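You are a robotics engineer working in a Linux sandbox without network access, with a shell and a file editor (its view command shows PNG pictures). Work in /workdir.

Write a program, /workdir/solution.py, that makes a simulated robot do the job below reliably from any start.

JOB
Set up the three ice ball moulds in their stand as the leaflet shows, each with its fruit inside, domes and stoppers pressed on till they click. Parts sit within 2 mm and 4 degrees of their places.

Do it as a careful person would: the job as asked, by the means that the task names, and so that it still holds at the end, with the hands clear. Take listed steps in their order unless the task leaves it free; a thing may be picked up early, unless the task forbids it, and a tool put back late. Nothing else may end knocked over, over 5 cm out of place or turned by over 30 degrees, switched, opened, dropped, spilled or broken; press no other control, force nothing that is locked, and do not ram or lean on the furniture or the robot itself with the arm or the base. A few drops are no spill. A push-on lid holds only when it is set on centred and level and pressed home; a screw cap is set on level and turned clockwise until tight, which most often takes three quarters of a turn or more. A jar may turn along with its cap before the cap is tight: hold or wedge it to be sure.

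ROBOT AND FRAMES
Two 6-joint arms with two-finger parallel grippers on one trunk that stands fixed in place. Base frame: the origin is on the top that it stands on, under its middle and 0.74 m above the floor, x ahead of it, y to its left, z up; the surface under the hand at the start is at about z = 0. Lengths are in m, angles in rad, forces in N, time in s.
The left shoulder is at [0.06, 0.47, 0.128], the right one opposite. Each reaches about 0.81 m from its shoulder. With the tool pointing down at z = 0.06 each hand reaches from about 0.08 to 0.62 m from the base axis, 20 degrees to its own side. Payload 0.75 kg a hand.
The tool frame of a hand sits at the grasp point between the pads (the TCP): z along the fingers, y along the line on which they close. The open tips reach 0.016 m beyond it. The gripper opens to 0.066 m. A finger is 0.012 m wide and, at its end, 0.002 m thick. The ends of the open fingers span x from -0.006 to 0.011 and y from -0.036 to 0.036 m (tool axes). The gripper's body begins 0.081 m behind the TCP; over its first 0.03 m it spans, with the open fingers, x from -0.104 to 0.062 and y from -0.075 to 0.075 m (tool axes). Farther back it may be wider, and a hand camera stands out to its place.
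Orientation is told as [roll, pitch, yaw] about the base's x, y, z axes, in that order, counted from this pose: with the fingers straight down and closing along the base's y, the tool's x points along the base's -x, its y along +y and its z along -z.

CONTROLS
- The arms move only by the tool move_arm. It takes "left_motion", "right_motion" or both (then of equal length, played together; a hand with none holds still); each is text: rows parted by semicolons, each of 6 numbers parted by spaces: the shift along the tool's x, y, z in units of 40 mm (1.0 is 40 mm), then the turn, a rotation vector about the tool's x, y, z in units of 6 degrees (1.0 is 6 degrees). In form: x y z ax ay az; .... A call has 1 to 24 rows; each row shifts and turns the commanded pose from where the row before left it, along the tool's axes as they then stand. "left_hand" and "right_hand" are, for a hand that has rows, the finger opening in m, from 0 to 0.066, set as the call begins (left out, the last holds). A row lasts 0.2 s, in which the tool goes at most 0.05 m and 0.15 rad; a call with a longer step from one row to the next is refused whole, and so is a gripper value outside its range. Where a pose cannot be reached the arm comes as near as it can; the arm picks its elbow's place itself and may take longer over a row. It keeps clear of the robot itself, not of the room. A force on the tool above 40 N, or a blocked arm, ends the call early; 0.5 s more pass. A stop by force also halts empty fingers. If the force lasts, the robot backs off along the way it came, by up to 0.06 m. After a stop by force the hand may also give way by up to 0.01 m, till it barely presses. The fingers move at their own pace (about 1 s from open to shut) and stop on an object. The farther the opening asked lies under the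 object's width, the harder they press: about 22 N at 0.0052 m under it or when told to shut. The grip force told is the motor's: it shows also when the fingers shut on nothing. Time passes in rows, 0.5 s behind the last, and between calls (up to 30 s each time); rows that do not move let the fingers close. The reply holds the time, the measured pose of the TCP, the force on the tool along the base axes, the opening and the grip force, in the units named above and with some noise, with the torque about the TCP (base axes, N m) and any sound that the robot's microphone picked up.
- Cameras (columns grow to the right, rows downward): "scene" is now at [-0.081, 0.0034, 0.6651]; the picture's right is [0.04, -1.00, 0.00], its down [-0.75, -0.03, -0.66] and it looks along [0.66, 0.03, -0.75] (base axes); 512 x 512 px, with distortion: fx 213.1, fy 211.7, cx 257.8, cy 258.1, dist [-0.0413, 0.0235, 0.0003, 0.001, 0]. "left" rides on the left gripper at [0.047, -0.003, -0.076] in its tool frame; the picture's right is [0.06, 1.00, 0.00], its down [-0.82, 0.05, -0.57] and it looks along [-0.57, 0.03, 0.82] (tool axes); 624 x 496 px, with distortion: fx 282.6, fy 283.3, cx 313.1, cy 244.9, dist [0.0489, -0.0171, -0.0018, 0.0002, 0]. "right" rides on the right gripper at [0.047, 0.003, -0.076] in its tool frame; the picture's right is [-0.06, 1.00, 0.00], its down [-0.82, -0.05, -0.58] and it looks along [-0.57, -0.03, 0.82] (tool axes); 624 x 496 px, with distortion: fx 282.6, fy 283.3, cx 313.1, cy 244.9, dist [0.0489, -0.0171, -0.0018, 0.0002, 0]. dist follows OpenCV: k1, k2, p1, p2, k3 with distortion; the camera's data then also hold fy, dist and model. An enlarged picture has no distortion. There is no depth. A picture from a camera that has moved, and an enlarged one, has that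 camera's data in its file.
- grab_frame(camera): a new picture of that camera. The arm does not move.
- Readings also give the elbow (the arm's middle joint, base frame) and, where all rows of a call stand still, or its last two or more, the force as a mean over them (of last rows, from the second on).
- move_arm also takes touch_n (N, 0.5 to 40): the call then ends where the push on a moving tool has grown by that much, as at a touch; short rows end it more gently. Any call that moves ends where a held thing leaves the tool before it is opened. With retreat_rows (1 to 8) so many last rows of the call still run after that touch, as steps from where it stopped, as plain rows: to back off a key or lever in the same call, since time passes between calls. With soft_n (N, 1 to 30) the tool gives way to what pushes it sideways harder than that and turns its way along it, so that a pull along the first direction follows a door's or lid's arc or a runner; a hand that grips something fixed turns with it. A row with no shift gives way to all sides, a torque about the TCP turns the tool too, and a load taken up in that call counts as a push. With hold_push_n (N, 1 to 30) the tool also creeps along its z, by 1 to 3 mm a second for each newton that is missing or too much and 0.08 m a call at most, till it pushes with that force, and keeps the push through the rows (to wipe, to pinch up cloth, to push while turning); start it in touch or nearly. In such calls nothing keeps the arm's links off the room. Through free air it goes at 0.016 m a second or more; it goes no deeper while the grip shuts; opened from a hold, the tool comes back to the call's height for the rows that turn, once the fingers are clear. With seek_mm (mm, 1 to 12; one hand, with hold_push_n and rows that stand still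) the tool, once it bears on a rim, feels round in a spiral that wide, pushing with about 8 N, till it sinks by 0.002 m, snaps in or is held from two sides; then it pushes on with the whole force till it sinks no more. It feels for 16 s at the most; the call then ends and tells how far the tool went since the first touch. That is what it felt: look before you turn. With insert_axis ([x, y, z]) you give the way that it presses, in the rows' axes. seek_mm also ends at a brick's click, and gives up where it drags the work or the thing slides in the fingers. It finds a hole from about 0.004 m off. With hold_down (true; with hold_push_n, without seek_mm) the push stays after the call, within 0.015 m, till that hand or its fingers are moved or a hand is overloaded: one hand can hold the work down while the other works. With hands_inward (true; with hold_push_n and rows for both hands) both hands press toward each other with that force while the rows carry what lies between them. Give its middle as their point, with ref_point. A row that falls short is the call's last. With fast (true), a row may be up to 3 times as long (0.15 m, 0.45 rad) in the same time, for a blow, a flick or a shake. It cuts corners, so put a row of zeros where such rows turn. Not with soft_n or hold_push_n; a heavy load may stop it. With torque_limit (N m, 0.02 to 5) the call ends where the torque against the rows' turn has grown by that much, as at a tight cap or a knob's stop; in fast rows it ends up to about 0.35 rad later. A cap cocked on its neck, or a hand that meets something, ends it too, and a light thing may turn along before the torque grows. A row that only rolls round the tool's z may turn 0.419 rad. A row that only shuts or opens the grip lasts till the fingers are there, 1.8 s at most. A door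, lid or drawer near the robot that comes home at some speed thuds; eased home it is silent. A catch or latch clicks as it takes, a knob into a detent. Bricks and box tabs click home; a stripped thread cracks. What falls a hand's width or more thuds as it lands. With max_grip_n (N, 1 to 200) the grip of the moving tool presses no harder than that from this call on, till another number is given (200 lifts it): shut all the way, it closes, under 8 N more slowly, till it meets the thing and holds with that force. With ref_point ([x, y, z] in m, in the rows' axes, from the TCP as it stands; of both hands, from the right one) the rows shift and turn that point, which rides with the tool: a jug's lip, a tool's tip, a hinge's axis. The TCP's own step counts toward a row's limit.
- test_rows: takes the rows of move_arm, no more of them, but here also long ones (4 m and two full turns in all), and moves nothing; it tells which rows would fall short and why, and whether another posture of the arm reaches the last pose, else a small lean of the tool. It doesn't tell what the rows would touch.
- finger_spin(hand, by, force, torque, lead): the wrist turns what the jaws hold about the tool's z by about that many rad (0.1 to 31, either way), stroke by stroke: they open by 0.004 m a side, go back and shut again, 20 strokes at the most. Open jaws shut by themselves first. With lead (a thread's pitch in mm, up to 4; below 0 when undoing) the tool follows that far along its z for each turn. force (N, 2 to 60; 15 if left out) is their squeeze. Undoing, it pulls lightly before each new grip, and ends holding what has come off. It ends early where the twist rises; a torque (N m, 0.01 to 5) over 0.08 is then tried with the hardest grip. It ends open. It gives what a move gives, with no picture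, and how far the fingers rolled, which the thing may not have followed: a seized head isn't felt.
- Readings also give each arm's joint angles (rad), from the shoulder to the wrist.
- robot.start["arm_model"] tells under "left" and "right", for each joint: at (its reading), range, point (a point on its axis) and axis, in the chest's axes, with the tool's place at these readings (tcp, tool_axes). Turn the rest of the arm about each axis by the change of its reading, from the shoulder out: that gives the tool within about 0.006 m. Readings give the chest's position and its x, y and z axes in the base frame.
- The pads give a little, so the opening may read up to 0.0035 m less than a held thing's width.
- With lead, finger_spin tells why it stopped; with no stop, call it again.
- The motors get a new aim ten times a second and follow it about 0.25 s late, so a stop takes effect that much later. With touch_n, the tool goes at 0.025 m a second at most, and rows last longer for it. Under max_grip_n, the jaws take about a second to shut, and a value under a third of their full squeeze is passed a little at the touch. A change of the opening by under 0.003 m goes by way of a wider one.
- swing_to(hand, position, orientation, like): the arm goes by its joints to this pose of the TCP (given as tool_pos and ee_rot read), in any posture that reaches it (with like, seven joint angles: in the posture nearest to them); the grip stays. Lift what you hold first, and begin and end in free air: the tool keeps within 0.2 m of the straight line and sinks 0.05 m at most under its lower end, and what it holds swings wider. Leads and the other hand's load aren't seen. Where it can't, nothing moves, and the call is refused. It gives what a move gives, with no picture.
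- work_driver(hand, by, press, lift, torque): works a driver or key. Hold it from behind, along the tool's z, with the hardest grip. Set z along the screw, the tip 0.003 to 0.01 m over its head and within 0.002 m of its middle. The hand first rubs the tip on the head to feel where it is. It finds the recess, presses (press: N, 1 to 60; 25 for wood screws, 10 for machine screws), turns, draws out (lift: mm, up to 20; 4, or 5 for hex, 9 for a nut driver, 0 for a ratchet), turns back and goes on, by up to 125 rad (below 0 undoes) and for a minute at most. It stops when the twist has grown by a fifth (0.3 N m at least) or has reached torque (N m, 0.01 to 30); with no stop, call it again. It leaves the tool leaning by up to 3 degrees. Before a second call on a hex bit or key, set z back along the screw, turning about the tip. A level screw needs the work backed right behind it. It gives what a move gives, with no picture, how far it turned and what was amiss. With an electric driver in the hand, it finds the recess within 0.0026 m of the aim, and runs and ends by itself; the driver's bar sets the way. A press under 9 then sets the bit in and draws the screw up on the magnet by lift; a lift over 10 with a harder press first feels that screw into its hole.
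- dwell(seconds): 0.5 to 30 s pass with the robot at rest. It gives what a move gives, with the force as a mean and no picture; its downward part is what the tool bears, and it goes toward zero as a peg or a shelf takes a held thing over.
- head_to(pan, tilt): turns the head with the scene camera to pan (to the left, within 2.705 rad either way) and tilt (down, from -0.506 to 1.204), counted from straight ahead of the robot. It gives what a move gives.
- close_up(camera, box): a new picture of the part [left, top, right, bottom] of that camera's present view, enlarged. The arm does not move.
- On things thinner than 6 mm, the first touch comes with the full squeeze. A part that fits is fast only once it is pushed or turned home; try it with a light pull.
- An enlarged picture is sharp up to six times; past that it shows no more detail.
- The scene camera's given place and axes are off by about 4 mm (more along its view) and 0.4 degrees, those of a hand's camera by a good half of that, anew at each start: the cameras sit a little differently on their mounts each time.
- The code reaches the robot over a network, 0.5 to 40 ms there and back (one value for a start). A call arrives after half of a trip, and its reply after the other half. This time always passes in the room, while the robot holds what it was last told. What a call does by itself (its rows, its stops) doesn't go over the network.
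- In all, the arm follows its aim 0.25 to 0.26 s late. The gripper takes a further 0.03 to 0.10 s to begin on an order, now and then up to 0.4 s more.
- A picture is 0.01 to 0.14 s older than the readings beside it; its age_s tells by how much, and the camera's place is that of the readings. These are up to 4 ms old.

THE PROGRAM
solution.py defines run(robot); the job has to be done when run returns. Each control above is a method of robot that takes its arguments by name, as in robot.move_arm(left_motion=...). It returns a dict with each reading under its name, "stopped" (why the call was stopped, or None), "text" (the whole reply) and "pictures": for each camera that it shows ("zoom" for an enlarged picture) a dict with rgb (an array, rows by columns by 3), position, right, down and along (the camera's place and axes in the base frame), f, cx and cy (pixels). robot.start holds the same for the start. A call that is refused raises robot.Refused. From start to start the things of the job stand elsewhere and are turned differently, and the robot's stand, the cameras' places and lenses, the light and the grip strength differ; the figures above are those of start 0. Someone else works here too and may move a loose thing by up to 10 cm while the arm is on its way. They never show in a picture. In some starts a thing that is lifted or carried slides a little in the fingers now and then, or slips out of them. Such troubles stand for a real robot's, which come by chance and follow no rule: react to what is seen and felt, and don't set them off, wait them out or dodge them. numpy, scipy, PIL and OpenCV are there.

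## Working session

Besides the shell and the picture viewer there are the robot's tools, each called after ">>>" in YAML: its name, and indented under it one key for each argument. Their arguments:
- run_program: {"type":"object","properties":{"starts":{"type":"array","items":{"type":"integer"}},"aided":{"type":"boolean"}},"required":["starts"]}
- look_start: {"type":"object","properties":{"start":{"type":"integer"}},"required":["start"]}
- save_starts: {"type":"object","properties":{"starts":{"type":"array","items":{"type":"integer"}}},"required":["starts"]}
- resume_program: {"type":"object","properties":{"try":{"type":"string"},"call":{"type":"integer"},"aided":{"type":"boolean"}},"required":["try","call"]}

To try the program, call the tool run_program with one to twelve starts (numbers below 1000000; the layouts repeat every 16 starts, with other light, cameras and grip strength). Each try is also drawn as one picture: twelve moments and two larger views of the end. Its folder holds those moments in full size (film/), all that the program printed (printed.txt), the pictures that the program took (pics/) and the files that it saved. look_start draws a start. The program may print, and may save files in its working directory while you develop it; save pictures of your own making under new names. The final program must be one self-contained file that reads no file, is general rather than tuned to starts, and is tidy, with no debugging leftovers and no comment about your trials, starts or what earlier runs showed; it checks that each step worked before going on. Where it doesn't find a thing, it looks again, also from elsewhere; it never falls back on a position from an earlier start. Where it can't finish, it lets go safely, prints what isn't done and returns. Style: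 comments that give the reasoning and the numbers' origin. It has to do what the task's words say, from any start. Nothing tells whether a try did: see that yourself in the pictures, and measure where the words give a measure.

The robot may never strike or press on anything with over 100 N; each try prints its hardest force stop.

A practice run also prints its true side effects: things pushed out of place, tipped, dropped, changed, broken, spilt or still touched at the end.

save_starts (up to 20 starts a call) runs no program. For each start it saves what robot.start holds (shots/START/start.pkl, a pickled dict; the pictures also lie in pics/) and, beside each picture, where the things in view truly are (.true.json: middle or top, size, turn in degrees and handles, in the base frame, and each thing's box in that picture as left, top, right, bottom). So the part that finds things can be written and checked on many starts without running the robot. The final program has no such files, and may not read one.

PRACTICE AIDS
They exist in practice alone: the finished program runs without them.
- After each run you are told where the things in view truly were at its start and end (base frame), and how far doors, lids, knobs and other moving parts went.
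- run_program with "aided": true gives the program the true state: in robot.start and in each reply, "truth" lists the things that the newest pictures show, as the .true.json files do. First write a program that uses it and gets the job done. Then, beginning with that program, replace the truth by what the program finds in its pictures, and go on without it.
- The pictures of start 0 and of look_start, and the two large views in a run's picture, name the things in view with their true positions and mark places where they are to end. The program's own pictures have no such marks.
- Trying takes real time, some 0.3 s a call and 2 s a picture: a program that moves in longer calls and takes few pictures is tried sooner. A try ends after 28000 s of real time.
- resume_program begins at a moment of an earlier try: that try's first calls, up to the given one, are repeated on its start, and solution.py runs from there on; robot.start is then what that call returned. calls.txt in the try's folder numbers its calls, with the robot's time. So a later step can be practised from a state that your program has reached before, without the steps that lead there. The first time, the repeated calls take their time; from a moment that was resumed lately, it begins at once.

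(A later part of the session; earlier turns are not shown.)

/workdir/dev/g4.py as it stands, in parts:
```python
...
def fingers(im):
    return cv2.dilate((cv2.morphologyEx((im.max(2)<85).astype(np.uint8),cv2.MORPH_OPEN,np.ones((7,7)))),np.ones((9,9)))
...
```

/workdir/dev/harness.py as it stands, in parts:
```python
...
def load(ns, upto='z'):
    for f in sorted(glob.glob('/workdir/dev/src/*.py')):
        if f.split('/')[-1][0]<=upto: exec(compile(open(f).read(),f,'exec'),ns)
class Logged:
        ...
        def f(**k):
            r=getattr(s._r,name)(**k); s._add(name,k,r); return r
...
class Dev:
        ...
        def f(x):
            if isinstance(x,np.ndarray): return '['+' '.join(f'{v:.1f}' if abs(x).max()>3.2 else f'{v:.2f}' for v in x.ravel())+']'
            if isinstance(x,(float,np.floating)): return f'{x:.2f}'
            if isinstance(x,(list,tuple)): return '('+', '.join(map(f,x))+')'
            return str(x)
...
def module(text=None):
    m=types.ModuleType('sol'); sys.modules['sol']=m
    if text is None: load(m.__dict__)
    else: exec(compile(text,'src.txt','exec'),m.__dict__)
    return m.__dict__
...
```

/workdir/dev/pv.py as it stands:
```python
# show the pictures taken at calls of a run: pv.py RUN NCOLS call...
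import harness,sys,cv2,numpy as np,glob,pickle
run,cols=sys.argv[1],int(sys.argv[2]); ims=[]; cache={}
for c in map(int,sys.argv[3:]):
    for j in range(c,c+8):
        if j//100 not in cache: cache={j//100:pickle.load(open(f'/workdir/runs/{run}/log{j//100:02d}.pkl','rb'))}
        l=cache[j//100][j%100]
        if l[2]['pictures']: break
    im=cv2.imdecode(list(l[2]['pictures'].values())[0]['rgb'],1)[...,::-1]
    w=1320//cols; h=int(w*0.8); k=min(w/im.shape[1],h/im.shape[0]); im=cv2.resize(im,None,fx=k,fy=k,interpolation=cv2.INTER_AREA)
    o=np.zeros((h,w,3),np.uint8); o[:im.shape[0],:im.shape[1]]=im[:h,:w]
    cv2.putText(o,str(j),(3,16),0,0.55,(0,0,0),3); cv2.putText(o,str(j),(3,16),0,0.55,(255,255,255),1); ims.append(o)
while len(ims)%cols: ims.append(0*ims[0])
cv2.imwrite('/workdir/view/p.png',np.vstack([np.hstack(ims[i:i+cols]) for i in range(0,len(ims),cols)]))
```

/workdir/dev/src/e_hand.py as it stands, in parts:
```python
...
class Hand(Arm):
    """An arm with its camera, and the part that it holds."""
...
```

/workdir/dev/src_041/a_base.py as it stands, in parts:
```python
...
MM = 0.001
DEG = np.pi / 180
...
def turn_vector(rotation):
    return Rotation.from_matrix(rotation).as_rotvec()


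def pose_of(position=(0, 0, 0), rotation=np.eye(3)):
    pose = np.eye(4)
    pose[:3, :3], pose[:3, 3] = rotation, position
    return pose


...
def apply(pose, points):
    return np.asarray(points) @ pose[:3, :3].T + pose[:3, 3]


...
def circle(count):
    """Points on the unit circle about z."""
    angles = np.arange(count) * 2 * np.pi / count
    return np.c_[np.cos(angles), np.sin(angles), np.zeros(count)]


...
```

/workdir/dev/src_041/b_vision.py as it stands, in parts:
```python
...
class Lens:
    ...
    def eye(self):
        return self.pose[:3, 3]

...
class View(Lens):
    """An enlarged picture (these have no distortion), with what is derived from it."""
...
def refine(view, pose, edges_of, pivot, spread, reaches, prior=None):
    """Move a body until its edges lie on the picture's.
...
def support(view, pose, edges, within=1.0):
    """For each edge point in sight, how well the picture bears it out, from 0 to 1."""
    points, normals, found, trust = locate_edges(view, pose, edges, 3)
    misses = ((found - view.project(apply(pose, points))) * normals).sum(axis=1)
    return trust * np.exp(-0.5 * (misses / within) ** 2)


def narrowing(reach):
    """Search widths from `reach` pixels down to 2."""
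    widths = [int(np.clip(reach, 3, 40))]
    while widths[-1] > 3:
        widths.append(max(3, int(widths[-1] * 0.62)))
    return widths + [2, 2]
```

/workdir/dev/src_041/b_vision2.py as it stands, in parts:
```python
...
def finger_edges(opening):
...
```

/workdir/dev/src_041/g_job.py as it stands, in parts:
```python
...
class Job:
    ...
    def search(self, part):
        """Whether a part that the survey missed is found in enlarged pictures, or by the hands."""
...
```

View /workdir/view/p.png

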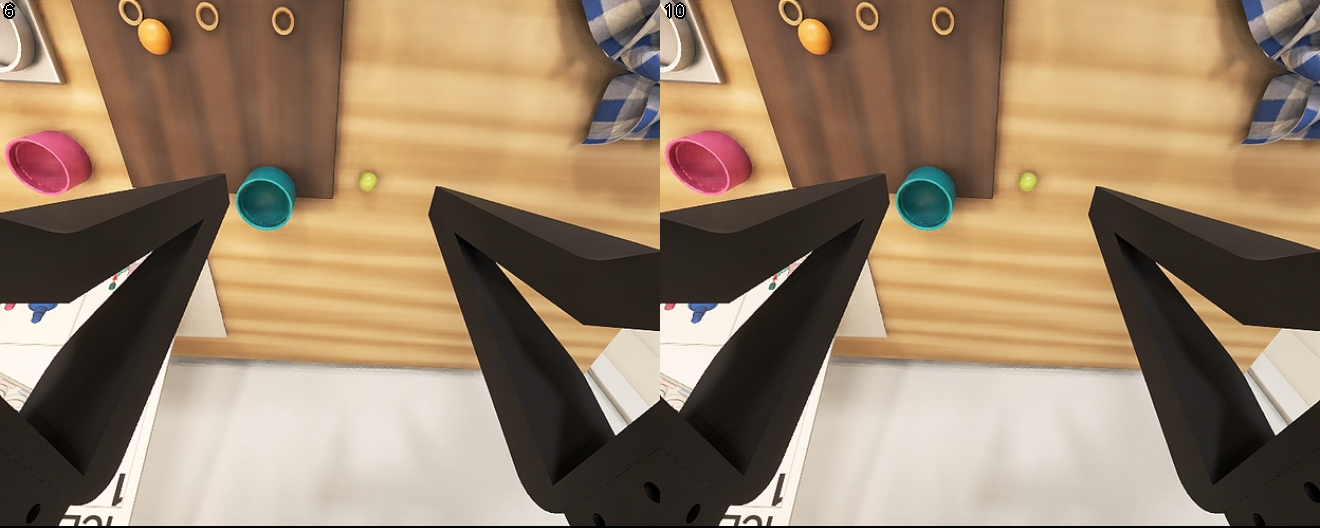

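```bash
cd /workdir; cat dev/src/b_vision.py
```

```text
# ---------------------------------------------------------------- pictures

def ramp(values, low, high):
    return np.clip((values - low) / (high - low), 0, 1)


def sample(image, pixels):
    """The image's values at pixels of any shape (..., 2), interpolated."""
    flat = pixels.reshape(-1, pixels.shape[-2], 2).astype(np.float32)
    values = cv2.remap(image, flat[..., 0], flat[..., 1], cv2.INTER_LINEAR, borderMode=cv2.BORDER_REPLICATE)
    return values.reshape(pixels.shape[:-1] + image.shape[2:])


def camera_pose(picture):
    axes = np.column_stack([picture["right"], picture["down"], picture["along"]])
    return pose_of(picture["position"], Rotation.from_matrix(axes).as_matrix())


class Lens:
    """A pinhole camera at a pose (x right, y down, z along the view)."""

    def __init__(self, picture, pose):
        self.pose, self.focal = pose, picture["f"]
        self.centre = np.array([picture["cx"], picture["cy"]])
        self.size = np.array(np.shape(picture["rgb"])[1::-1])

    @property
    def eye(self):
        return self.pose[:3, 3]

    def project(self, points):
        local = (np.asarray(points) - self.eye) @ self.pose[:3, :3]
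        return local[..., :2] / np.maximum(local[..., 2:], 0.005) * self.focal + self.centre

    def rays(self, pixels):
        flat = (np.asarray(pixels, float) - self.centre) / self.focal
        return unit(np.concatenate([flat, np.ones_like(flat[..., :1])], axis=-1)) @ self.pose[:3, :3].T

    def on_level(self, pixels, height):
        rays = self.rays(pixels)
        return self.eye + rays * (height - self.eye[2]) / np.minimum(rays[..., 2:], -0.05)

    def scale(self, point):
        """Pixels per metre at a point."""
        return self.focal / max((point - self.eye) @ self.pose[:3, 2], 0.02)

    def box_around(self, points):
        pixels = self.project(points)
        corners = np.clip([pixels.min(axis=0), pixels.max(axis=0)], 0, self.size)
        return [int(value) for value in corners.ravel()]


class View(Lens):
    """An enlarged picture (these have no distortion), with what is derived from it."""

    def __init__(self, picture, pose):
        super().__init__(picture, pose)
        self.rgb = cv2.GaussianBlur(np.asarray(picture["rgb"], np.float32), (0, 0), 0.8)
        self.hidden = self.blank()        # pixels that show the fingers or the thing they hold
        self.hidden[:2] = self.hidden[-2:] = self.hidden[:, :2] = self.hidden[:, -2:] = 1
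        self.cues = {}

    def in_frame(self, frame):
        """The same picture, for things whose poses are told in that frame."""
        view = copy.copy(self)
        view.pose = inverse(frame) @ self.pose
        return view

    def blank(self):
        return np.zeros(self.rgb.shape[:2], np.uint8)

    def cover(self, hulls, grow=0):
        """The mask of convex bodies, each given by points in the base frame."""
        mask = self.blank()
        for points in hulls:
            pixels = np.clip(self.project(points), -4000, 4000)
            cv2.fillConvexPoly(mask, cv2.convexHull(np.round(pixels * 8).astype(np.int32)), 1, shift=3)
        return cv2.dilate(mask, np.ones((2 * grow + 1,) * 2)) if grow else mask

    def cue(self, name):
        """An image that is higher, by about 1, on things of that sort than around them."""
        if name not in self.cues:
            self.cues[name] = self.make_cue(name).astype(np.float32)
        return self.cues[name]

    def make_cue(self, name):
        # Ratios of the channels hardly change with shade and exposure. Wood has a redness of
        # about 0.25 and a yellowness of 0.35; pink 0.7 and -0.3; blue -0.45 for both; teal -0.9 and 0.
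        red, green, blue = np.moveaxis(np.log(self.rgb + 12), 2, 0)
        redness, yellowness = red - green, green - blue
        if name == "blue":
            return ramp(-redness - 2 * yellowness, -0.2, 0.6) * ramp(redness, 0.4, 0.15)
        if name == "pink":
            return ramp(redness - 1.5 * yellowness, 0.05, 0.5) * ramp(redness, -0.05, 0.12)
        if name == "teal":
            return ramp(-redness, -0.05, 0.45)
        if name == "red":
            return ramp(redness, 0.4, 0.9)
        if name == "yellow":
            return 4 * yellowness
        if name == "grey":
            return 4 * (blue - red)
        return {"bright": 6, "dark": -2}[name] * np.log(self.rgb.mean(axis=2) + 12)

    def patches(self, colour, reach):
        """The mask of what has a silicone part's colour (pink takes in the cherry too)."""
        if colour == "pink":
            return (self.cue("pink") > 0.6).astype(np.uint8)
        hue, saturation, value = np.moveaxis(cv2.cvtColor(self.rgb, cv2.COLOR_RGB2HSV), 2, 0)
        low, high = (199, 255) if colour == "blue" else (135, 199)
        sure = ((hue >= low) & (hue < high) & (saturation * value > 0.22 * (value + 30))).astype(np.uint8)
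        # A wall seen at a glancing angle mirrors the wood and turns greyish.
        near = cv2.distanceTransform(1 - sure, cv2.DIST_L2, 3) < reach
        return sure | (near & (self.cue(colour) > 0.3) & (saturation < 0.35))


# ---------------------------------------------------------------- shapes

class Edges:
    """Points on a body's visible edges, in its frame, with a step `across` each edge.

    The cue, if any, falls in that direction. Edges that are not `bold` have close neighbours, and
    are looked for only when the pose is nearly right.
    """

    def __init__(self, points, tangents, across=None, cue=None, bold=False, text=0):
        self.points, self.tangents, self.across = points, tangents, across
        self.cue, self.bold, self.text = cue, bold, text

    def only(self, keep):
        across = None if self.across is None else self.across[keep]
        return Edges(self.points[keep], self.tangents[keep], across, self.cue, self.bold, self.text)

    def moved(self, pose):
        across = None if self.across is None else self.across @ pose[:3, :3].T
        return Edges(apply(pose, self.points), self.tangents @ pose[:3, :3].T, across,
                     self.cue, self.bold, self.text)


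class Solid:
    """A body of revolution about z, from its profile: (radius, height) in mm, foot first.

    `creases` names the corners of the profile that show as lines. A flat face catches more light
    than the wall beside it: 1 means that it gets darker outward there, -1 inward, 0 either way.
    """

    GRID = 0.1 * MM

    def __init__(self, profile, creases):
        self.profile = np.array(profile, float) * MM
        self.radius, self.height = self.profile.max(axis=0)
        self.middle = UP * self.height / 2
        rings = [r * circle(32) + z * UP for r, z in self.profile]
        self.hulls = [np.vstack(pair) for pair, rise in zip(zip(rings, rings[1:]), np.diff(self.profile[:, 1]))
                      if rise > 0]
        spokes = [circle(int(np.clip(self.profile[k, 0] / (0.45 * MM), 20, 56))) for k in creases]
        self.crease_points = np.vstack([self.profile[k, 0] * out + self.profile[k, 1] * UP
                                        for k, out in zip(creases, spokes)])
        self.crease_tangents = np.cross(UP, np.vstack(spokes))
        self.crease_shade = np.vstack([sense * out for sense, out in zip(creases.values(), spokes)])
        # The cross-section, a little shrunk, tells whether a line of sight passes through the body.
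        half = np.zeros((900, 400), np.uint8)
        cv2.fillPoly(half, [np.round(self.profile / self.GRID).astype(np.int32)], 1)
        self.section = cv2.erode(np.hstack([half[:, :0:-1], half]), np.ones((5, 5)), borderValue=0)[:, 399:]

    def blocks(self, points, directions, distances):
        """Whether the lines from the points along the directions meet the body."""
        along = points[:, None] + directions[:, None] * distances[None, :, None]
        row = np.clip(along[..., 2] / self.GRID, 0, 899).astype(int)
        column = np.clip(np.hypot(along[..., 0], along[..., 1]) / self.GRID, 0, 399).astype(int)
        return self.section[row, column].any(axis=1)

    def grazed(self, eye):
        """Points where the view grazes the smooth flanks, and the tangents there."""
        points, tangents = [np.zeros((0, 3))], [np.zeros((0, 3))]
        distance, azimuth = np.hypot(eye[0], eye[1]), np.arctan2(eye[1], eye[0])
        for foot, run in zip(self.profile, np.diff(self.profile, axis=0)):
            length = np.linalg.norm(run)
            if run[1] <= 0 or length < 2.5 * MM:
                continue
            cosine = (run[1] * foot[0] - run[0] * (foot[1] - eye[2])) / (run[1] * distance + 1e-12)
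            if abs(cosine) < 1:
                count = int(length / (1.5 * MM))
                spots = foot + run * (np.arange(count)[:, None] + 0.5) / count
                for out in (heading(azimuth + np.arccos(cosine)), heading(azimuth - np.arccos(cosine))):
                    points.append(spots[:, :1] * out + spots[:, 1:] * UP)
                    tangents.append(np.tile(unit(run[0] * out + run[1] * UP), (count, 1)))
        return np.vstack(points), np.vstack(tangents)

    def edges(self, eye, cue):
        """The outline, with the cue falling across it, and the edges within it, as seen from eye."""
        points, tangents = self.grazed(eye)
        shade = np.vstack([np.zeros_like(points), self.crease_shade])
        points, tangents = np.vstack([points, self.crease_points]), np.vstack([tangents, self.crease_tangents])
        size = 2.3 * max(self.radius, self.height / 2)
        seen = ~self.blocks(points, unit(eye - points), np.linspace(0.4 * MM, size, 70))
        points, tangents, shade = points[seen], tangents[seen], shade[seen]
        sight = unit(points - eye)
        across = unit(np.cross(sight, tangents))
        depths = np.linspace(-size, size, 121)
        ahead, behind = (self.blocks(points + sign * 0.9 * MM * across, sight, depths) for sign in (1, -1))
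        across[ahead] *= -1
        return [Edges(points, tangents, across, cue, bold=True).only(ahead != behind),
                Edges(points, tangents, shade, "bright", bold=True).only(ahead & behind & shade.any(axis=1)),
                Edges(points, tangents).only(ahead & behind & ~shade.any(axis=1))]

    def placed(self, pose):
        return [apply(pose, hull) for hull in self.hulls]


class Ball:
    """A fruit; like a Solid, its frame sits at its foot."""

    def __init__(self, diameter):
        self.radius, self.height = diameter * MM / 2, diameter * MM
        self.middle = UP * self.radius
        self.shell = np.vstack([np.cos(rise) * circle(20) + np.sin(rise) * UP
                                for rise in np.linspace(-1.4, 1.4, 11)]) * self.radius + self.middle

    def edges(self, eye, cue):
        frame = turn_onto(UP, eye - self.middle)
        out, sine = circle(40) @ frame.T, self.radius / np.linalg.norm(eye - self.middle)
        points = self.middle + self.radius * (out * np.sqrt(max(0, 1 - sine ** 2)) + frame[:, 2] * sine)
        return [Edges(points, np.cross(frame[:, 2], out), out, cue, bold=True)]

    def placed(self, pose):
        return [apply(pose, self.shell)]


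# The parts' sizes were measured in close pictures of them.
CUP = Solid([(0, 0), (27, 0), (28.5, 1.5), (28.5, 36), (26.6, 36), (25, 34.4), (25, 28), (24, 28),
             (22.2, 18.8), (17, 11), (9.2, 5.8), (0, 4)], creases={1: 1, 2: 0, 3: 1, 4: -1})
DOME = Solid([(0, 26), (17, 17), (22.8, 0), (24.3, 1.5), (24.3, 7), (28.5, 7), (28.5, 16), (23.5, 16),
              (21.4, 20.2), (18.7, 23.5), (15.2, 26.1), (11, 28), (11, 41), (6.2, 41), (5.2, 40),
              (5.2, 27), (0, 27)], creases={2: -1, 3: 0, 5: 1, 6: 1, 7: -1, 12: 1, 14: -1})
STOPPER = Solid([(0, 0), (3.9, 0), (4.9, 1), (4.9, 8.8), (8.8, 8.8), (8.8, 20.8), (7.6, 23), (0, 23)],
                creases={1: 1, 2: 0, 4: 1, 5: 0, 6: 1})
# What a cup becomes once the dome, and then the stopper, has clicked on.
MOULD = [(0, 0), (27, 0), (28.5, 1.5), (28.5, 36), (28.5, 45), (23.5, 45), (21.4, 49.2), (18.7, 52.5),
         (15.2, 55.1), (11, 57), (11, 70)]
JOINED = {"dome": Solid(MOULD + [(6.2, 70), (5.2, 69), (5.2, 56), (0, 56)],
                        creases={1: 1, 2: 0, 3: 0, 4: 1, 5: -1, 10: 1, 12: -1}),
          "stopper": Solid(MOULD + [(8.8, 70), (8.8, 82), (7.6, 84.2), (0, 84.2)],
                           creases={1: 1, 2: 0, 3: 0, 4: 1, 5: -1, 10: 1, 12: 0, 13: 1})}
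OPEN_NECKED = (DOME, JOINED["dome"])


# ---------------------------------------------------------------- fitting shapes to pictures

def locate_edges(view, pose, edges, reach):
    """Search up to `reach` pixels across each edge point for the picture's edge.

    Returns the points in sight, their normals in the picture, the pixels found, and how
    convincing each is, from 0 to 1.
    """
    placed = edges.moved(pose)
    pixels = view.project(placed.points)
    inside = ((pixels > 0) & (pixels < view.size - 1)).all(axis=1)
    inside[inside] = view.hidden[pixels[inside, 1].astype(int), pixels[inside, 0].astype(int)] == 0
    if not inside.any():
        return np.zeros((0, 3)), np.zeros((0, 2)), np.zeros((0, 2)), np.zeros(0)
    placed, pixels = placed.only(inside), pixels[inside]
    along = unit(view.project(placed.points + 0.1 * MM * placed.tangents) - pixels)
    normals = along[:, ::-1] * [1, -1]
    steps = np.arange(-reach - 3, reach + 4.0)
    if edges.cue:
        outward = view.project(placed.points + 0.1 * MM * placed.across) - pixels
        normals *= np.where((outward * normals).sum(axis=1) < 0, -1, 1)[:, None]
    lines = pixels[:, None] + normals[:, None] * steps[:, None]
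    colours = (sample(view.rgb, lines + along[:, None]) + sample(view.rgb, lines - along[:, None])) / 2
    slopes = np.linalg.norm(colours[:, 2:] - colours[:, :-2], axis=2)
    strength = slopes[:, 2:-2] / (colours[:, 3:-3].mean(axis=2) + 60)
    strength = strength / (strength + 0.08)
    strength *= (slopes[:, 2:-2] >= slopes[:, 1:-3]) & (slopes[:, 2:-2] >= slopes[:, 3:-1])
    if edges.cue:
        cue = view.cue(edges.cue)
        if edges.text:                    # fill in the letters, which would pass for a label's edge
            letter = int(np.clip(edges.text * view.scale(placed.points[0]), 1, 15)) * 2 + 1
            cue = cv2.morphologyEx(cue, cv2.MORPH_CLOSE, np.ones((letter, letter)))
        levels = sample(cue, lines)
        strength *= np.clip(2 * (levels[:, :-6] - levels[:, 6:]), 0.3 if reach < 4 else 0, 1)
    strength *= sample(view.hidden, lines[:, 3:-3]) == 0
    rows = np.arange(len(pixels))
    best = np.argmax(strength * np.exp(-0.6 * (steps[3:-3] / reach) ** 2), axis=1)
    before, peak, after = (slopes[rows, best + k] for k in (1, 2, 3))
    offsets = steps[best + 3] + np.clip(0.5 * (after - before) / np.maximum(2 * peak - before - after, 1e-6), -1, 1)
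    return edges.points[inside], normals, pixels + normals * offsets[:, None], ramp(strength[rows, best], 0.15, 0.6)


def refine(view, pose, edges_of, pivot, spread, reaches, prior=None):
    """Move a body until its edges lie on the picture's.

    edges_of(eye) gives the edges seen from a point of the body's frame. `spread` holds the
    deviations to be expected from the prior pose: of the pivot's place along the base axes, and
    of the turn about them. Returns the pose and the information (inverse covariance) on it.
    """
    prior = pose if prior is None else prior
    stiffness = 1 / np.square(spread)
    information = np.diag(stiffness)
    for reach in reaches:
        groups = [edges for edges in edges_of(apply(inverse(pose), view.eye)) if edges.bold or reach <= 6]
        points, normals, found, trust = map(np.concatenate, zip(*(
            locate_edges(view, pose, edges, reach) for edges in groups)))
        for narrow in (1.0, 0.6, 0.4):
            world, centre = apply(pose, points), apply(pose, pivot)
            local = (world - view.eye) @ view.pose[:3, :3]
            misses = ((found - view.project(world)) * normals).sum(axis=1)
            pull = np.c_[normals, -(normals * local[:, :2]).sum(axis=1) / local[:, 2]]
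            pull = (pull * view.focal / local[:, 2:]) @ view.pose[:3, :3].T
            slopes = np.c_[pull, np.cross(world - centre, pull)]
            # Neighbouring points err alike, so each counts as if it were a pixel or two off.
            weights = trust / (1 + (misses / (narrow * reach * 0.7)) ** 2) ** 2 / max(1.0, reach / 4) ** 2
            drift = np.r_[centre - apply(prior, pivot), turn_vector(pose[:3, :3] @ prior[:3, :3].T)]
            information = slopes.T @ (slopes * weights[:, None]) + np.diag(stiffness)
            step = np.linalg.solve(information, slopes.T @ (weights * misses) - stiffness * drift)
            rotation = turn(step[3:]) @ pose[:3, :3]
            pose = pose_of(centre + step[:3] - rotation @ pivot, rotation)
    return pose, information


def support(view, pose, edges, within=1.0):
    """For each edge point in sight, how well the picture bears it out, from 0 to 1."""
    points, normals, found, trust = locate_edges(view, pose, edges, 3)
    misses = ((found - view.project(apply(pose, points))) * normals).sum(axis=1)
    return trust * np.exp(-0.5 * (misses / within) ** 2)


def narrowing(reach):
    """Search widths from `reach` pixels down to 2."""
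    widths = [int(np.clip(reach, 3, 40))]
    while widths[-1] > 3:
        widths.append(max(3, int(widths[-1] * 0.62)))
    return widths + [2, 2]
```

```bash
cd /workdir/dev; cat > y8.py <<'E'
import harness,sys,numpy as np,glob,pickle,os,cv2
np.set_printoptions(precision=2,suppress=True,linewidth=170)
ns=harness.module(); globals().update({k:v for k,v in ns.items() if not k.startswith('__')})
if not os.path.exists('/tmp/fingers.pkl'):
    out=[]
    for d in sorted(glob.glob('/workdir/runs/0[34]*/log00.pkl')):
        L=pickle.load(open(d,'rb'))
        if L[0][0]!='start' or 'arm_model' not in L[0][2] or len(L)<30: continue
        st=dict(L[0][2]); st['pictures']={c:{**p,'rgb':None} for c,p in st['pictures'].items()}
        class R: start=st
        for side in ('left','right'):
            i=next((i for i,l in enumerate(L[:70]) if l[0]=='close_up' and l[1]['camera']==side),None)
            if i is None: continue
            h=Hand(R,side); p=dict(L[i][2]['pictures']['zoom'])
            w=[l[2][side+'_gripper_width'] for l in L[:i] if side+'_gripper_width' in l[2]][-1]
            out.append((d.split('/')[-2],side,p,h.told_mount,w))
    pickle.dump(out,open('/tmp/fingers.pkl','wb'))
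D=pickle.load(open('/tmp/fingers.pkl','rb')); print(len(D)); res=[]
for run,side,p,mount,w in D:
    view=View({**p,'rgb':cv2.imdecode(p['rgb'],1)},mount); edges=finger_edges(w); fits=[]
    for s in np.vstack([np.zeros(3),0.004*circle(6)]):
        pose,_=refine(view,pose_of(s),lambda eye:[edges],view.eye,[0.003]*6,narrowing(25),prior=np.eye(4)); fits.append((support(view,pose,edges).mean(),pose))
    q,pose=max(fits,key=lambda f:f[0]); res.append((q,apply(pose,view.eye)-view.eye))
    if min(f[0] for f in fits)<0.9 and (fits[0][0]<0.9 or len(res)%6==0): print(run,side,np.array([f[0] for f in fits]),res[-1][1]/MM,turn_vector(pose[:3,:3])/DEG)
print('best q min',min(r[0] for r in res),'shift sd',np.std([r[1] for r in res],0)/MM,'mean',np.mean([r[1] for r in res],0)/MM,'max',np.abs([r[1] for r in res]).max(0)/MM)
E
python3 y8.py
```

```text
111
043_start425 left [0.5  0.97 0.97 0.5  0.5  0.5  0.97] [ 4.6  -0.2   3.27] [0.08 0.09 0.08]
best q min 0.9430459510266902 shift sd [1.94 1.46 2.65] mean [0.51 0.04 0.79] max [6.1  4.37 7.2 ]
```

```bash
cd /workdir; awk '$1<=75' runs/043_start438/dbg.txt | grep -E "cal|learnt|!!|fingers" | cut -c1-200; echo; awk '$1>=400' runs/043_start438/dbg.txt | grep -v -E "taken|on seat|mounted" | cut -c1-170; tail -7 runs/043_start438/dbg.txt
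```

```text
6 fingers left 0.99 [3.7 2.5 -0.3] [0.08 0.01 0.03]
9 cal left 0.60 [-8.4 -14.0 9.0] [-2.57 2.08 2.32]
12 cal left 0.75 [-0.59 -0.54 0.72] [-1.84 0.44 0.47]
16 cal left 0.66 [0.68 0.01 1.03] [-1.16 -0.12 0.39]
19 cal left 0.73 [0.53 0.03 0.62] [-0.56 -0.16 0.17]
23 cal left 0.79 [-0.24 -0.68 -0.11] [-0.42 0.05 0.10]
26 cal left 0.75 [0.52 -0.12 -0.17] [-0.06 -0.12 0.10]
30 cal left 0.78 [-0.37 0.41 0.50] [-0.10 0.22 0.08]
34 cal left 0.70 [0.83 0.43 0.62] [-0.34 -0.15 0.03]
34 !! the left camera does not make out the stand
39 fingers left 0.99 [3.7 2.5 -0.3] [0.08 0.01 0.03]
42 cal left 0.76 [-7.7 -14.2 10.3] [-4.0 2.1 2.9]
45 cal left 0.75 [-0.39 -0.46 0.96] [-0.48 0.34 -0.09]
49 cal left 0.67 [-0.15 -0.30 0.13] [-0.08 -0.01 0.01]
52 cal left 0.73 [0.66 0.14 0.69] [-0.28 -0.34 0.06]
52   learnt 0.65 [-7.0 5.1 4.6 66.2 41.2 23.1] [1.4 -8.9 -1.3]
53 fingers right 0.99 [-0.7 -3.5 0.3] [0.04 -0.04 -0.22]
58 cal right 0.70 [-1.16 2.72 1.24] [0.19 0.01 1.59]
61 cal right 0.77 [0.90 -0.93 0.39] [-0.22 0.00 0.16]
65 cal right 0.70 [-1.14 -0.15 0.27] [-0.00 1.05 0.15]
68 cal right 0.75 [-0.69 -0.47 0.45] [-0.20 0.51 -0.00]
68   learnt 1.72 [1.4 0.4 1.2 -6.5 -2.3 31.5] [-2.12 -2.82 -0.53]

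400 == teal stopper
401  plan left 0.33 tilt 0.00 lean 0.00 [-0.99 0.64 1.27 -0.07 1.18 0.55]
403   sight ((1.19, teal stopper, 0, 2))
403   spot [0.35 1.18 -0.00] 1.56
404  plan left 0.33 tilt 0.00 lean 0.00 [-0.98 0.64 1.27 -0.07 1.18 0.56]
406   near 0.82 [-0.37 -0.90 -1.28] miss [-2.19 -0.66 -1.89]
408   near 0.85 [0.16 0.22 -0.45] miss [0.22 -1.40 0.64]
409   down None [-0.5 -0.1 -4.1] [-0.70 0.80 0.20]
410   width 16.50 17.60
412   held 0.70 0.70 [-0.49 0.01 0.40] [0.00 0.02 0.00]
413  seat 0.43 [-1.32 0.56 1.17 -0.06 1.36 0.73]
416   held 0.66 0.66 [-0.07 0.07 0.12] [0.00 0.02 0.00]
416   line 0.67 [0.98 -1.11 1.05] [-0.79 -0.12 0.41] miss [-0.2 0.4 -4.9] 1.08
418   held 0.63 0.63 [0.06 0.10 -0.08] [-0.01 0.03 -0.00]
418   line 0.61 [1.08 -1.09 1.10] [-0.67 -0.17 0.46] miss [-0.22 0.20 -0.24] 0.12
419    press 5.80 None [-0.2 -0.6 6.3] [-0.20 -1.50 2.10] False
420    press 1.80 None [-0.21 -0.80 2.73] [0.70 0.00 1.30] False
421    press -2.20 None [-0.14 -0.68 -0.26] [-0.7 -1.5 6.4] False
422    press -6.20 None [-0.15 -1.19 -0.38] [-0.9 1.2 12.8] False
423    seek 10 [0.04 -1.08 -0.20] [2.1 -2.9 3.5] False stopped in row 2 (left hand): it sank and bears again, or is held from two sides; the commanded pose is now the mea
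424    seek 16 [0.20 -2.20 0.11] [1.5 -2.1 3.8] False stopped in row 2 (left hand): it sank and bears again, or is held from two sides; the commanded pose is now the meas
429   held 0.65 0.71 [-0.45 0.10 0.68] [0.38 2.14 -0.01]
430  seat 0.41 [-1.31 0.54 1.21 -0.08 1.31 0.75]
433   held 0.70 0.70 [-0.01 0.06 0.19] [0.00 0.03 0.00]
433   line 0.63 [1.30 -1.09 1.92] [0.00 -0.17 0.19] miss [-1.05 0.36 -2.45] 0.31
435   held 0.68 0.68 [-0.04 0.08 0.23] [0.00 0.02 0.00]
435   line 0.59 [1.32 -1.21 1.80] [0.30 -0.17 0.02] miss [0.43 0.70 -0.80] 0.23
436    press 5.80 None [0.2 0.4 6.1] [0.50 -0.10 1.60] False
437    press 1.80 None [-0.17 -0.11 2.89] [-0.90 -0.40 1.80] False
438    press -2.20 None [-0.22 0.02 -1.10] [0.3 -2.2 4.8] False
439    press -6.20 None [-0.24 -0.38 -1.25] [-0.3 -0.2 13.4] False
440    seek 10 [-1.34 1.28 -0.37] [0.10 1.40 1.00] False stopped in row 2 (left hand): it sank and bears again, or is held from two sides; the commanded pose is now the m
441    seek 16 [-0.82 -0.34 -0.80] [0.9 0.1 4.5] False stopped in row 2 (left hand): it sank and bears again, or is held from two sides; the commanded pose is now the mea
446   held 0.68 0.72 [-0.46 0.12 0.87] [0.33 1.25 -0.02]
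447  seat 0.42 [-1.31 0.52 1.24 -0.09 1.28 0.75]
450   held 0.69 0.69 [-0.01 0.08 0.16] [0.00 0.03 0.00]
450   line 0.58 [1.13 -0.85 1.98] [-0.20 -0.51 0.19] miss [-1.8 0.6 -4.1] 0.81
452   held 0.68 0.68 [-0.16 0.07 0.37] [0.00 0.02 0.00]
452   line 0.57 [1.22 -0.89 2.56] [-0.05 -0.68 0.15] miss [-0.40 -0.35 0.78] 0.34
453    press 5.80 None [1.0 0.2 4.9] [-1.30 2.50 2.30] False
454    press 1.80 None [0.68 -0.62 2.78] [0.80 -1.90 2.50] False
455    press -2.20 None [0.43 -0.39 -1.52] [-0.4 -2.3 3.3] False
456    press -6.20 None [0.21 -0.89 -1.95] [0.2 0.6 13.1] True
459   seat? 0.55 [-0.01 0.26 0.80] [0.0 3.5 0.0]
459 True
459 True
465    on seat 0.76 0.76
465    mounted blue [1.87 0.11]
465    on seat 0.76 0.76
465    mounted pink [1.02 0.13]
465    on seat 0.77 0.77
465    mounted teal [1.09 1.33]
```

```bash
cd /workdir/dev; cat > st2.py <<'E'
import sys,glob,re,collections,numpy as np
np.set_printoptions(precision=1,suppress=True,linewidth=170)
for pre in sys.argv[1:]:
    E=[];N=[]
    for f in glob.glob(f'/workdir/runs/{pre}*/dbg.txt'):
        for l in open(f):
            w=l.split()
            if len(w)>1 and w[1]=='==': kind=w[-1]
            if len(w)>1 and w[1]=='near': miss=[float(x) for x in re.findall(r'\[(.*?)\]',l)[1].split()]
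            if len(w)>1 and w[1]=='down' and w[2]=='None':
                e=[float(x) for x in re.search(r'\[(.*?)\]',l).group(1).split()]; E.append(e+miss)
                if abs(e[2])>2.4: print('  ',f.split('/')[-2],w[0],kind,e,miss)
    E=np.array(E); print(pre,len(E),'mean',E.mean(0),'sd',E.std(0),'z pct',np.percentile(E[:,2],[1,5,25,50,75,95,99]),'slope',[round(np.polyfit(E[:,3+i],E[:,i],1)[0],2) for i in range(3)])
E
python3 st2.py 035 037 043; awk '$1>=355 && $1<=470' ../runs/043_start424/dbg.txt | grep -v -E "taken|on seat|mounted" | cut -c1-150
```

```text
   035_start207 255 dome [1.3, -1.7, 3.2] [-1.5, 0.2, -3.9]
   035_start202 289 dome [0.6, 0.8, 3.9] [0.8, 1.8, -4.2]
   035_start206 302 stopper [-1.1, -1.1, -3.3] [0.6, 0.4, 5.0]
   035_start209 255 dome [0.43, -0.17, 2.59] [-1.3, 0.2, -4.0]
035 148 mean [ 0.1 -0.3  0.5  0.1  0.2  0. ] sd [0.8 0.8 0.9 0.8 1.  1.9] z pct [-1.5 -0.9 -0.1  0.5  1.   2.1  2.9] slope [np.float64(-0.08), np.float64(0.08), np.float64(-0.22)]
   037_start335 532 stopper [-3.4, 0.3, -2.6] [-0.52, -0.23, -0.14]
   037_start301 474 stopper [-1.9, 0.84, -2.57] [-1.12, -0.66, -0.35]
   037_start341 383 stopper [-3.1, -1.7, -3.5] [0.74, -0.63, 1.49]
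   037_start341 498 stopper [0.96, -0.05, 2.78] [-1.39, 1.36, -1.05]
   037_start314 282 ball [-0.42, 0.64, 3.19] [-0.13, -1.81, -2.2]
037 144 mean [ 0.  -0.4  0.4  0.1  0.1 -0. ] sd [0.9 0.8 1.  0.9 1.  1.2] z pct [-2.6 -0.9 -0.1  0.5  1.   1.9  2.6] slope [np.float64(0.04), np.float64(0.07), np.float64(-0.16)]
   043_start431 421 stopper [-0.2, -0.5, 3.5] [-0.03, -0.66, -0.74]
   043_start424 185 grape [0.26, -1.04, 2.61] [-1.21, -0.99, -2.71]
   043_start438 409 stopper [-0.5, -0.1, -4.1] [0.22, -1.4, 0.64]
043 145 mean [ 0.1 -0.4  0.4  0.1  0.3 -0.2] sd [0.7 0.8 0.9 0.8 0.8 1.4] z pct [-1.1 -1.  -0.2  0.4  1.   1.9  2.5] slope [np.float64(-0.18), np.float64(0.12), np.float64(-0.18)]
357 == pink stopper
360   sight ((1.23, pink stopper, -5, 178))
360   spot [-1.84 1.96 0.09] 177.74
361  plan right 12.35 tilt 20.00 lean 160.00 [0.66 0.49 1.62 0.36 0.79 -0.82]
363   sight ((1.23, pink stopper, -2, 179))
363   spot [-0.38 -0.88 -0.10] 178.81
364  plan right 12.19 tilt 20.00 lean 160.00 [0.66 0.48 1.63 0.36 0.79 -0.82]
366   near 0.78 [0.48 1.12 -1.05] miss [-1.97 0.91 0.34]
368   near 0.80 [-0.06 0.44 -0.26] miss [0.00 0.86 -0.29]
369   down None [1.49 0.17 0.66] [-0.50 -2.00 0.70]
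370   width 16.30 17.60
372   held 0.86 0.86 [-0.82 -0.03 0.84] [-0.01 0.02 0.01]
372  seat inf None
373  relay (13.24, [0.15 -0.08 0.02])
376   held 0.79 0.79 [-0.43 -0.01 1.02] [-0.03 0.03 0.01]
378   set down [0.09 0.64 0.85] [-1.2 -4.2 8.3]
386 == pink stopper
389   sight ((1.17, pink stopper, -1, 90))
389   spot [0.89 0.65 -0.10] 90.13
390  plan right 11.16 tilt 0.00 lean 90.00 [1.27 0.34 1.82 0.07 1.00 0.76]
392   sight ((1.17, pink stopper, 0, 84))
392   spot [0.23 0.24 0.15] 83.55
393  plan right 10.49 tilt 0.00 lean 90.00 [1.27 0.34 1.82 0.07 1.00 0.74]
395   near 0.75 [-0.05 0.78 -0.22] miss [0.45 0.27 0.15]
396   down None [-1.78 -0.87 -0.51] [0.10 0.80 1.30]
397   width 16.60 17.60
399   held 0.74 0.74 [-0.12 0.01 0.54] [0.00 -0.04 -0.00]
399  seat inf None
400  relay (6.60, [0.38 -0.05 0.02])
403   held 0.67 0.67 [-0.12 -0.02 0.12] [0.00 -0.03 -0.02]
405   set down [0.40 1.09 -0.77] [0.70 0.50 0.80]
412 == pink stopper
416   sight ((1.20, pink stopper, -1, 91))
416   spot [-1.40 1.58 0.04] 91.37
417  plan right 7.48 tilt 40.00 lean 50.00 [0.70 0.51 1.72 1.03 0.65 -1.57]
420   sight ((1.14, pink stopper, -1, 90), (1.09, pink stopper, -1, 90))
420   spot [-0.87 -0.11 -0.19] 89.64
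421  plan right 5.73 tilt 40.00 lean 50.00 [0.70 0.51 1.72 1.03 0.65 -1.58]
423   near 0.64 [-0.12 0.98 -0.09] miss [-1.51 0.22 0.85]
424   down None [-0.82 -0.26 0.25] [-1.80 -2.40 0.80]
425   width 16.20 17.60
427   held 0.05 0.08 [10.1 0.1 10.7] [0.04 -1.66 0.05]
427 !! the pink stopper cannot be made out in the hand
428  relay (7.81, [0.11 0.09 0.02])
437 == pink stopper
440   sight ((1.31, pink stopper, -4, 177))
440   spot [-0.75 1.46 0.14] 177.36
441  plan right 12.72 tilt 20.00 lean 160.00 [0.75 0.58 1.47 0.44 0.98 1.88]
443   sight ((1.43, pink stopper, -3, 178))
443   spot [-0.47 0.05 -0.09] 177.92
444  plan right 12.31 tilt 20.00 lean 160.00 [0.75 0.58 1.47 0.45 0.97 1.88]
446   near 0.67 [-0.02 0.29 -0.53] miss [2.03 0.13 -0.85]
448   near 0.73 [0.06 0.10 -0.62] miss [-0.24 -0.91 1.47]
449   down None [0.59 0.94 -0.61] [-0.20 -0.20 1.10]
450   width 16.30 17.60
452   held 0.76 0.76 [0.01 -0.00 0.53] [0.05 -0.02 0.02]
452  seat inf None
453  relay (8.25, [0.10 0.10 0.02])
456   held 0.80 0.80 [-0.28 -0.04 0.47] [0.05 -0.00 0.02]
458   set down [-0.09 0.62 1.84] [0.40 -1.20 2.40]
466 == pink stopper
469   sight ((1.19, pink stopper, -1, 92))
469   spot [1.6 4.3 -0.9] 91.90
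470  plan left 6.55 tilt 40.00 lean 50.00 [-1.77 0.18 2.32 1.17 0.72 -2.09]
```

```bash
cd /workdir; python3 dev/pv.py 043_start424 4 360 376 389 399 403 416 420 423 427 429 431 440; awk '$1>=394 && $1<=500' runs/043_start431/dbg.txt | grep -v -E "taken|on seat|mounted" | cut -c1-130 | head -50
```

```text
394 == blue stopper
395  plan left 0.33 tilt 0.00 lean 0.00 [-0.96 0.77 1.04 -0.05 1.34 0.15]
397   sight ((1.21, blue stopper, 0, 1))
397   spot [1.18 0.36 0.00] 1.13
398  plan left 0.34 tilt 0.00 lean 0.00 [-0.96 0.77 1.04 -0.05 1.34 0.16]
400 !! the blue stopper has moved
405 == blue stopper
408   sight ((1.22, blue stopper, -2, 92))
408   spot [0.44 0.90 -0.07] 91.90
409  plan left 12.08 tilt 10.00 lean 80.00 [-0.87 0.87 0.89 0.13 1.35 1.82]
413   sight ((1.20, blue stopper, -3, 87))
413   spot [-1.07 -0.36 -0.15] 87.50
414  plan left 11.05 tilt 10.00 lean 80.00 [-0.87 0.87 0.90 0.13 1.35 1.83]
416   near 0.85 [0.60 0.18 0.49] miss [2.0 1.2 -5.4]
418   near 0.84 [-0.04 -0.25 0.50] miss [1.1 1.1 -3.8]
420   near 0.84 [0.02 0.03 0.18] miss [-0.03 -0.66 -0.74]
421   down None [-0.2 -0.5 3.5] [0.60 -1.00 0.90]
422   width 16.20 17.60
424   held 0.70 0.70 [-0.24 0.10 1.58] [-0.00 -0.02 0.00]
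424  seat inf None
425  relay (5.68, [0.40 0.11 0.02])
427   held 0.68 0.68 [-0.20 -0.03 0.44] [0.00 0.00 -0.01]
429   set down [1.01 0.93 -1.06] [0.00 -0.90 3.10]
436 == blue stopper
439   sight ((1.19, blue stopper, 0, 84))
439   spot [0.05 0.56 -0.48] 84.09
441  plan right 7.00 tilt 40.00 lean 50.00 [0.93 0.89 1.01 0.60 0.71 -0.91]
443   sight ((1.19, blue stopper, -1, 89))
443   spot [0.66 -1.44 -0.32] 89.05
444  plan right 5.51 tilt 40.00 lean 50.00 [0.93 0.89 1.00 0.61 0.73 -0.93]
446   near 0.81 [-0.12 0.77 0.18] miss [-2.32 0.20 -1.43]
448   near 0.80 [0.05 -0.00 0.27] miss [-1.59 0.22 -1.34]
449   down None [0.00 0.60 -0.26] [-3.8 -5.2 0.2]
450   width 16.10 17.60
452   held 0.74 0.74 [-0.26 0.03 0.03] [-0.00 0.01 -0.00]
453  seat 3.37 [1.41 0.68 1.23 -0.93 0.82 -1.69]
457   held 0.72 0.72 [-0.47 -0.09 1.26] [-0.00 -0.03 -0.00]
457   line 0.64 [0.26 -0.46 1.27] [0.49 -0.22 0.08] miss [0.7 1.4 -3.5] 0.77
459   held 0.71 0.71 [-0.61 -0.15 1.64] [-0.00 -0.01 -0.00]
459   line 0.58 [0.24 -0.77 0.36] [0.68 -0.72 -0.39] miss [0.84 -0.08 -1.20] 0.68
460    press 5.80 None [0.0 0.2 7.2] [0.60 1.60 2.40] False
461    press 1.80 None [0.0 0.5 4.3] [-0.30 0.00 2.10] False
462    press -2.20 None [0.11 0.37 1.22] [0.80 0.10 2.60] False
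463    press -6.20 None [0.51 1.09 -0.36] [0.3 -1.5 4.3] True
466   seat? 0.62 [-0.16 -0.92 1.05] [0.0 3.5 0.0]
466 True
472 == pink stopper
473  plan right 0.62 tilt 10.00 lean 10.00 [1.05 -0.18 2.51 -0.21 0.72 1.26]
475   sight ((1.18, pink stopper, -1, 2))
475   spot [-1.08 0.11 0.01] 2.38
```

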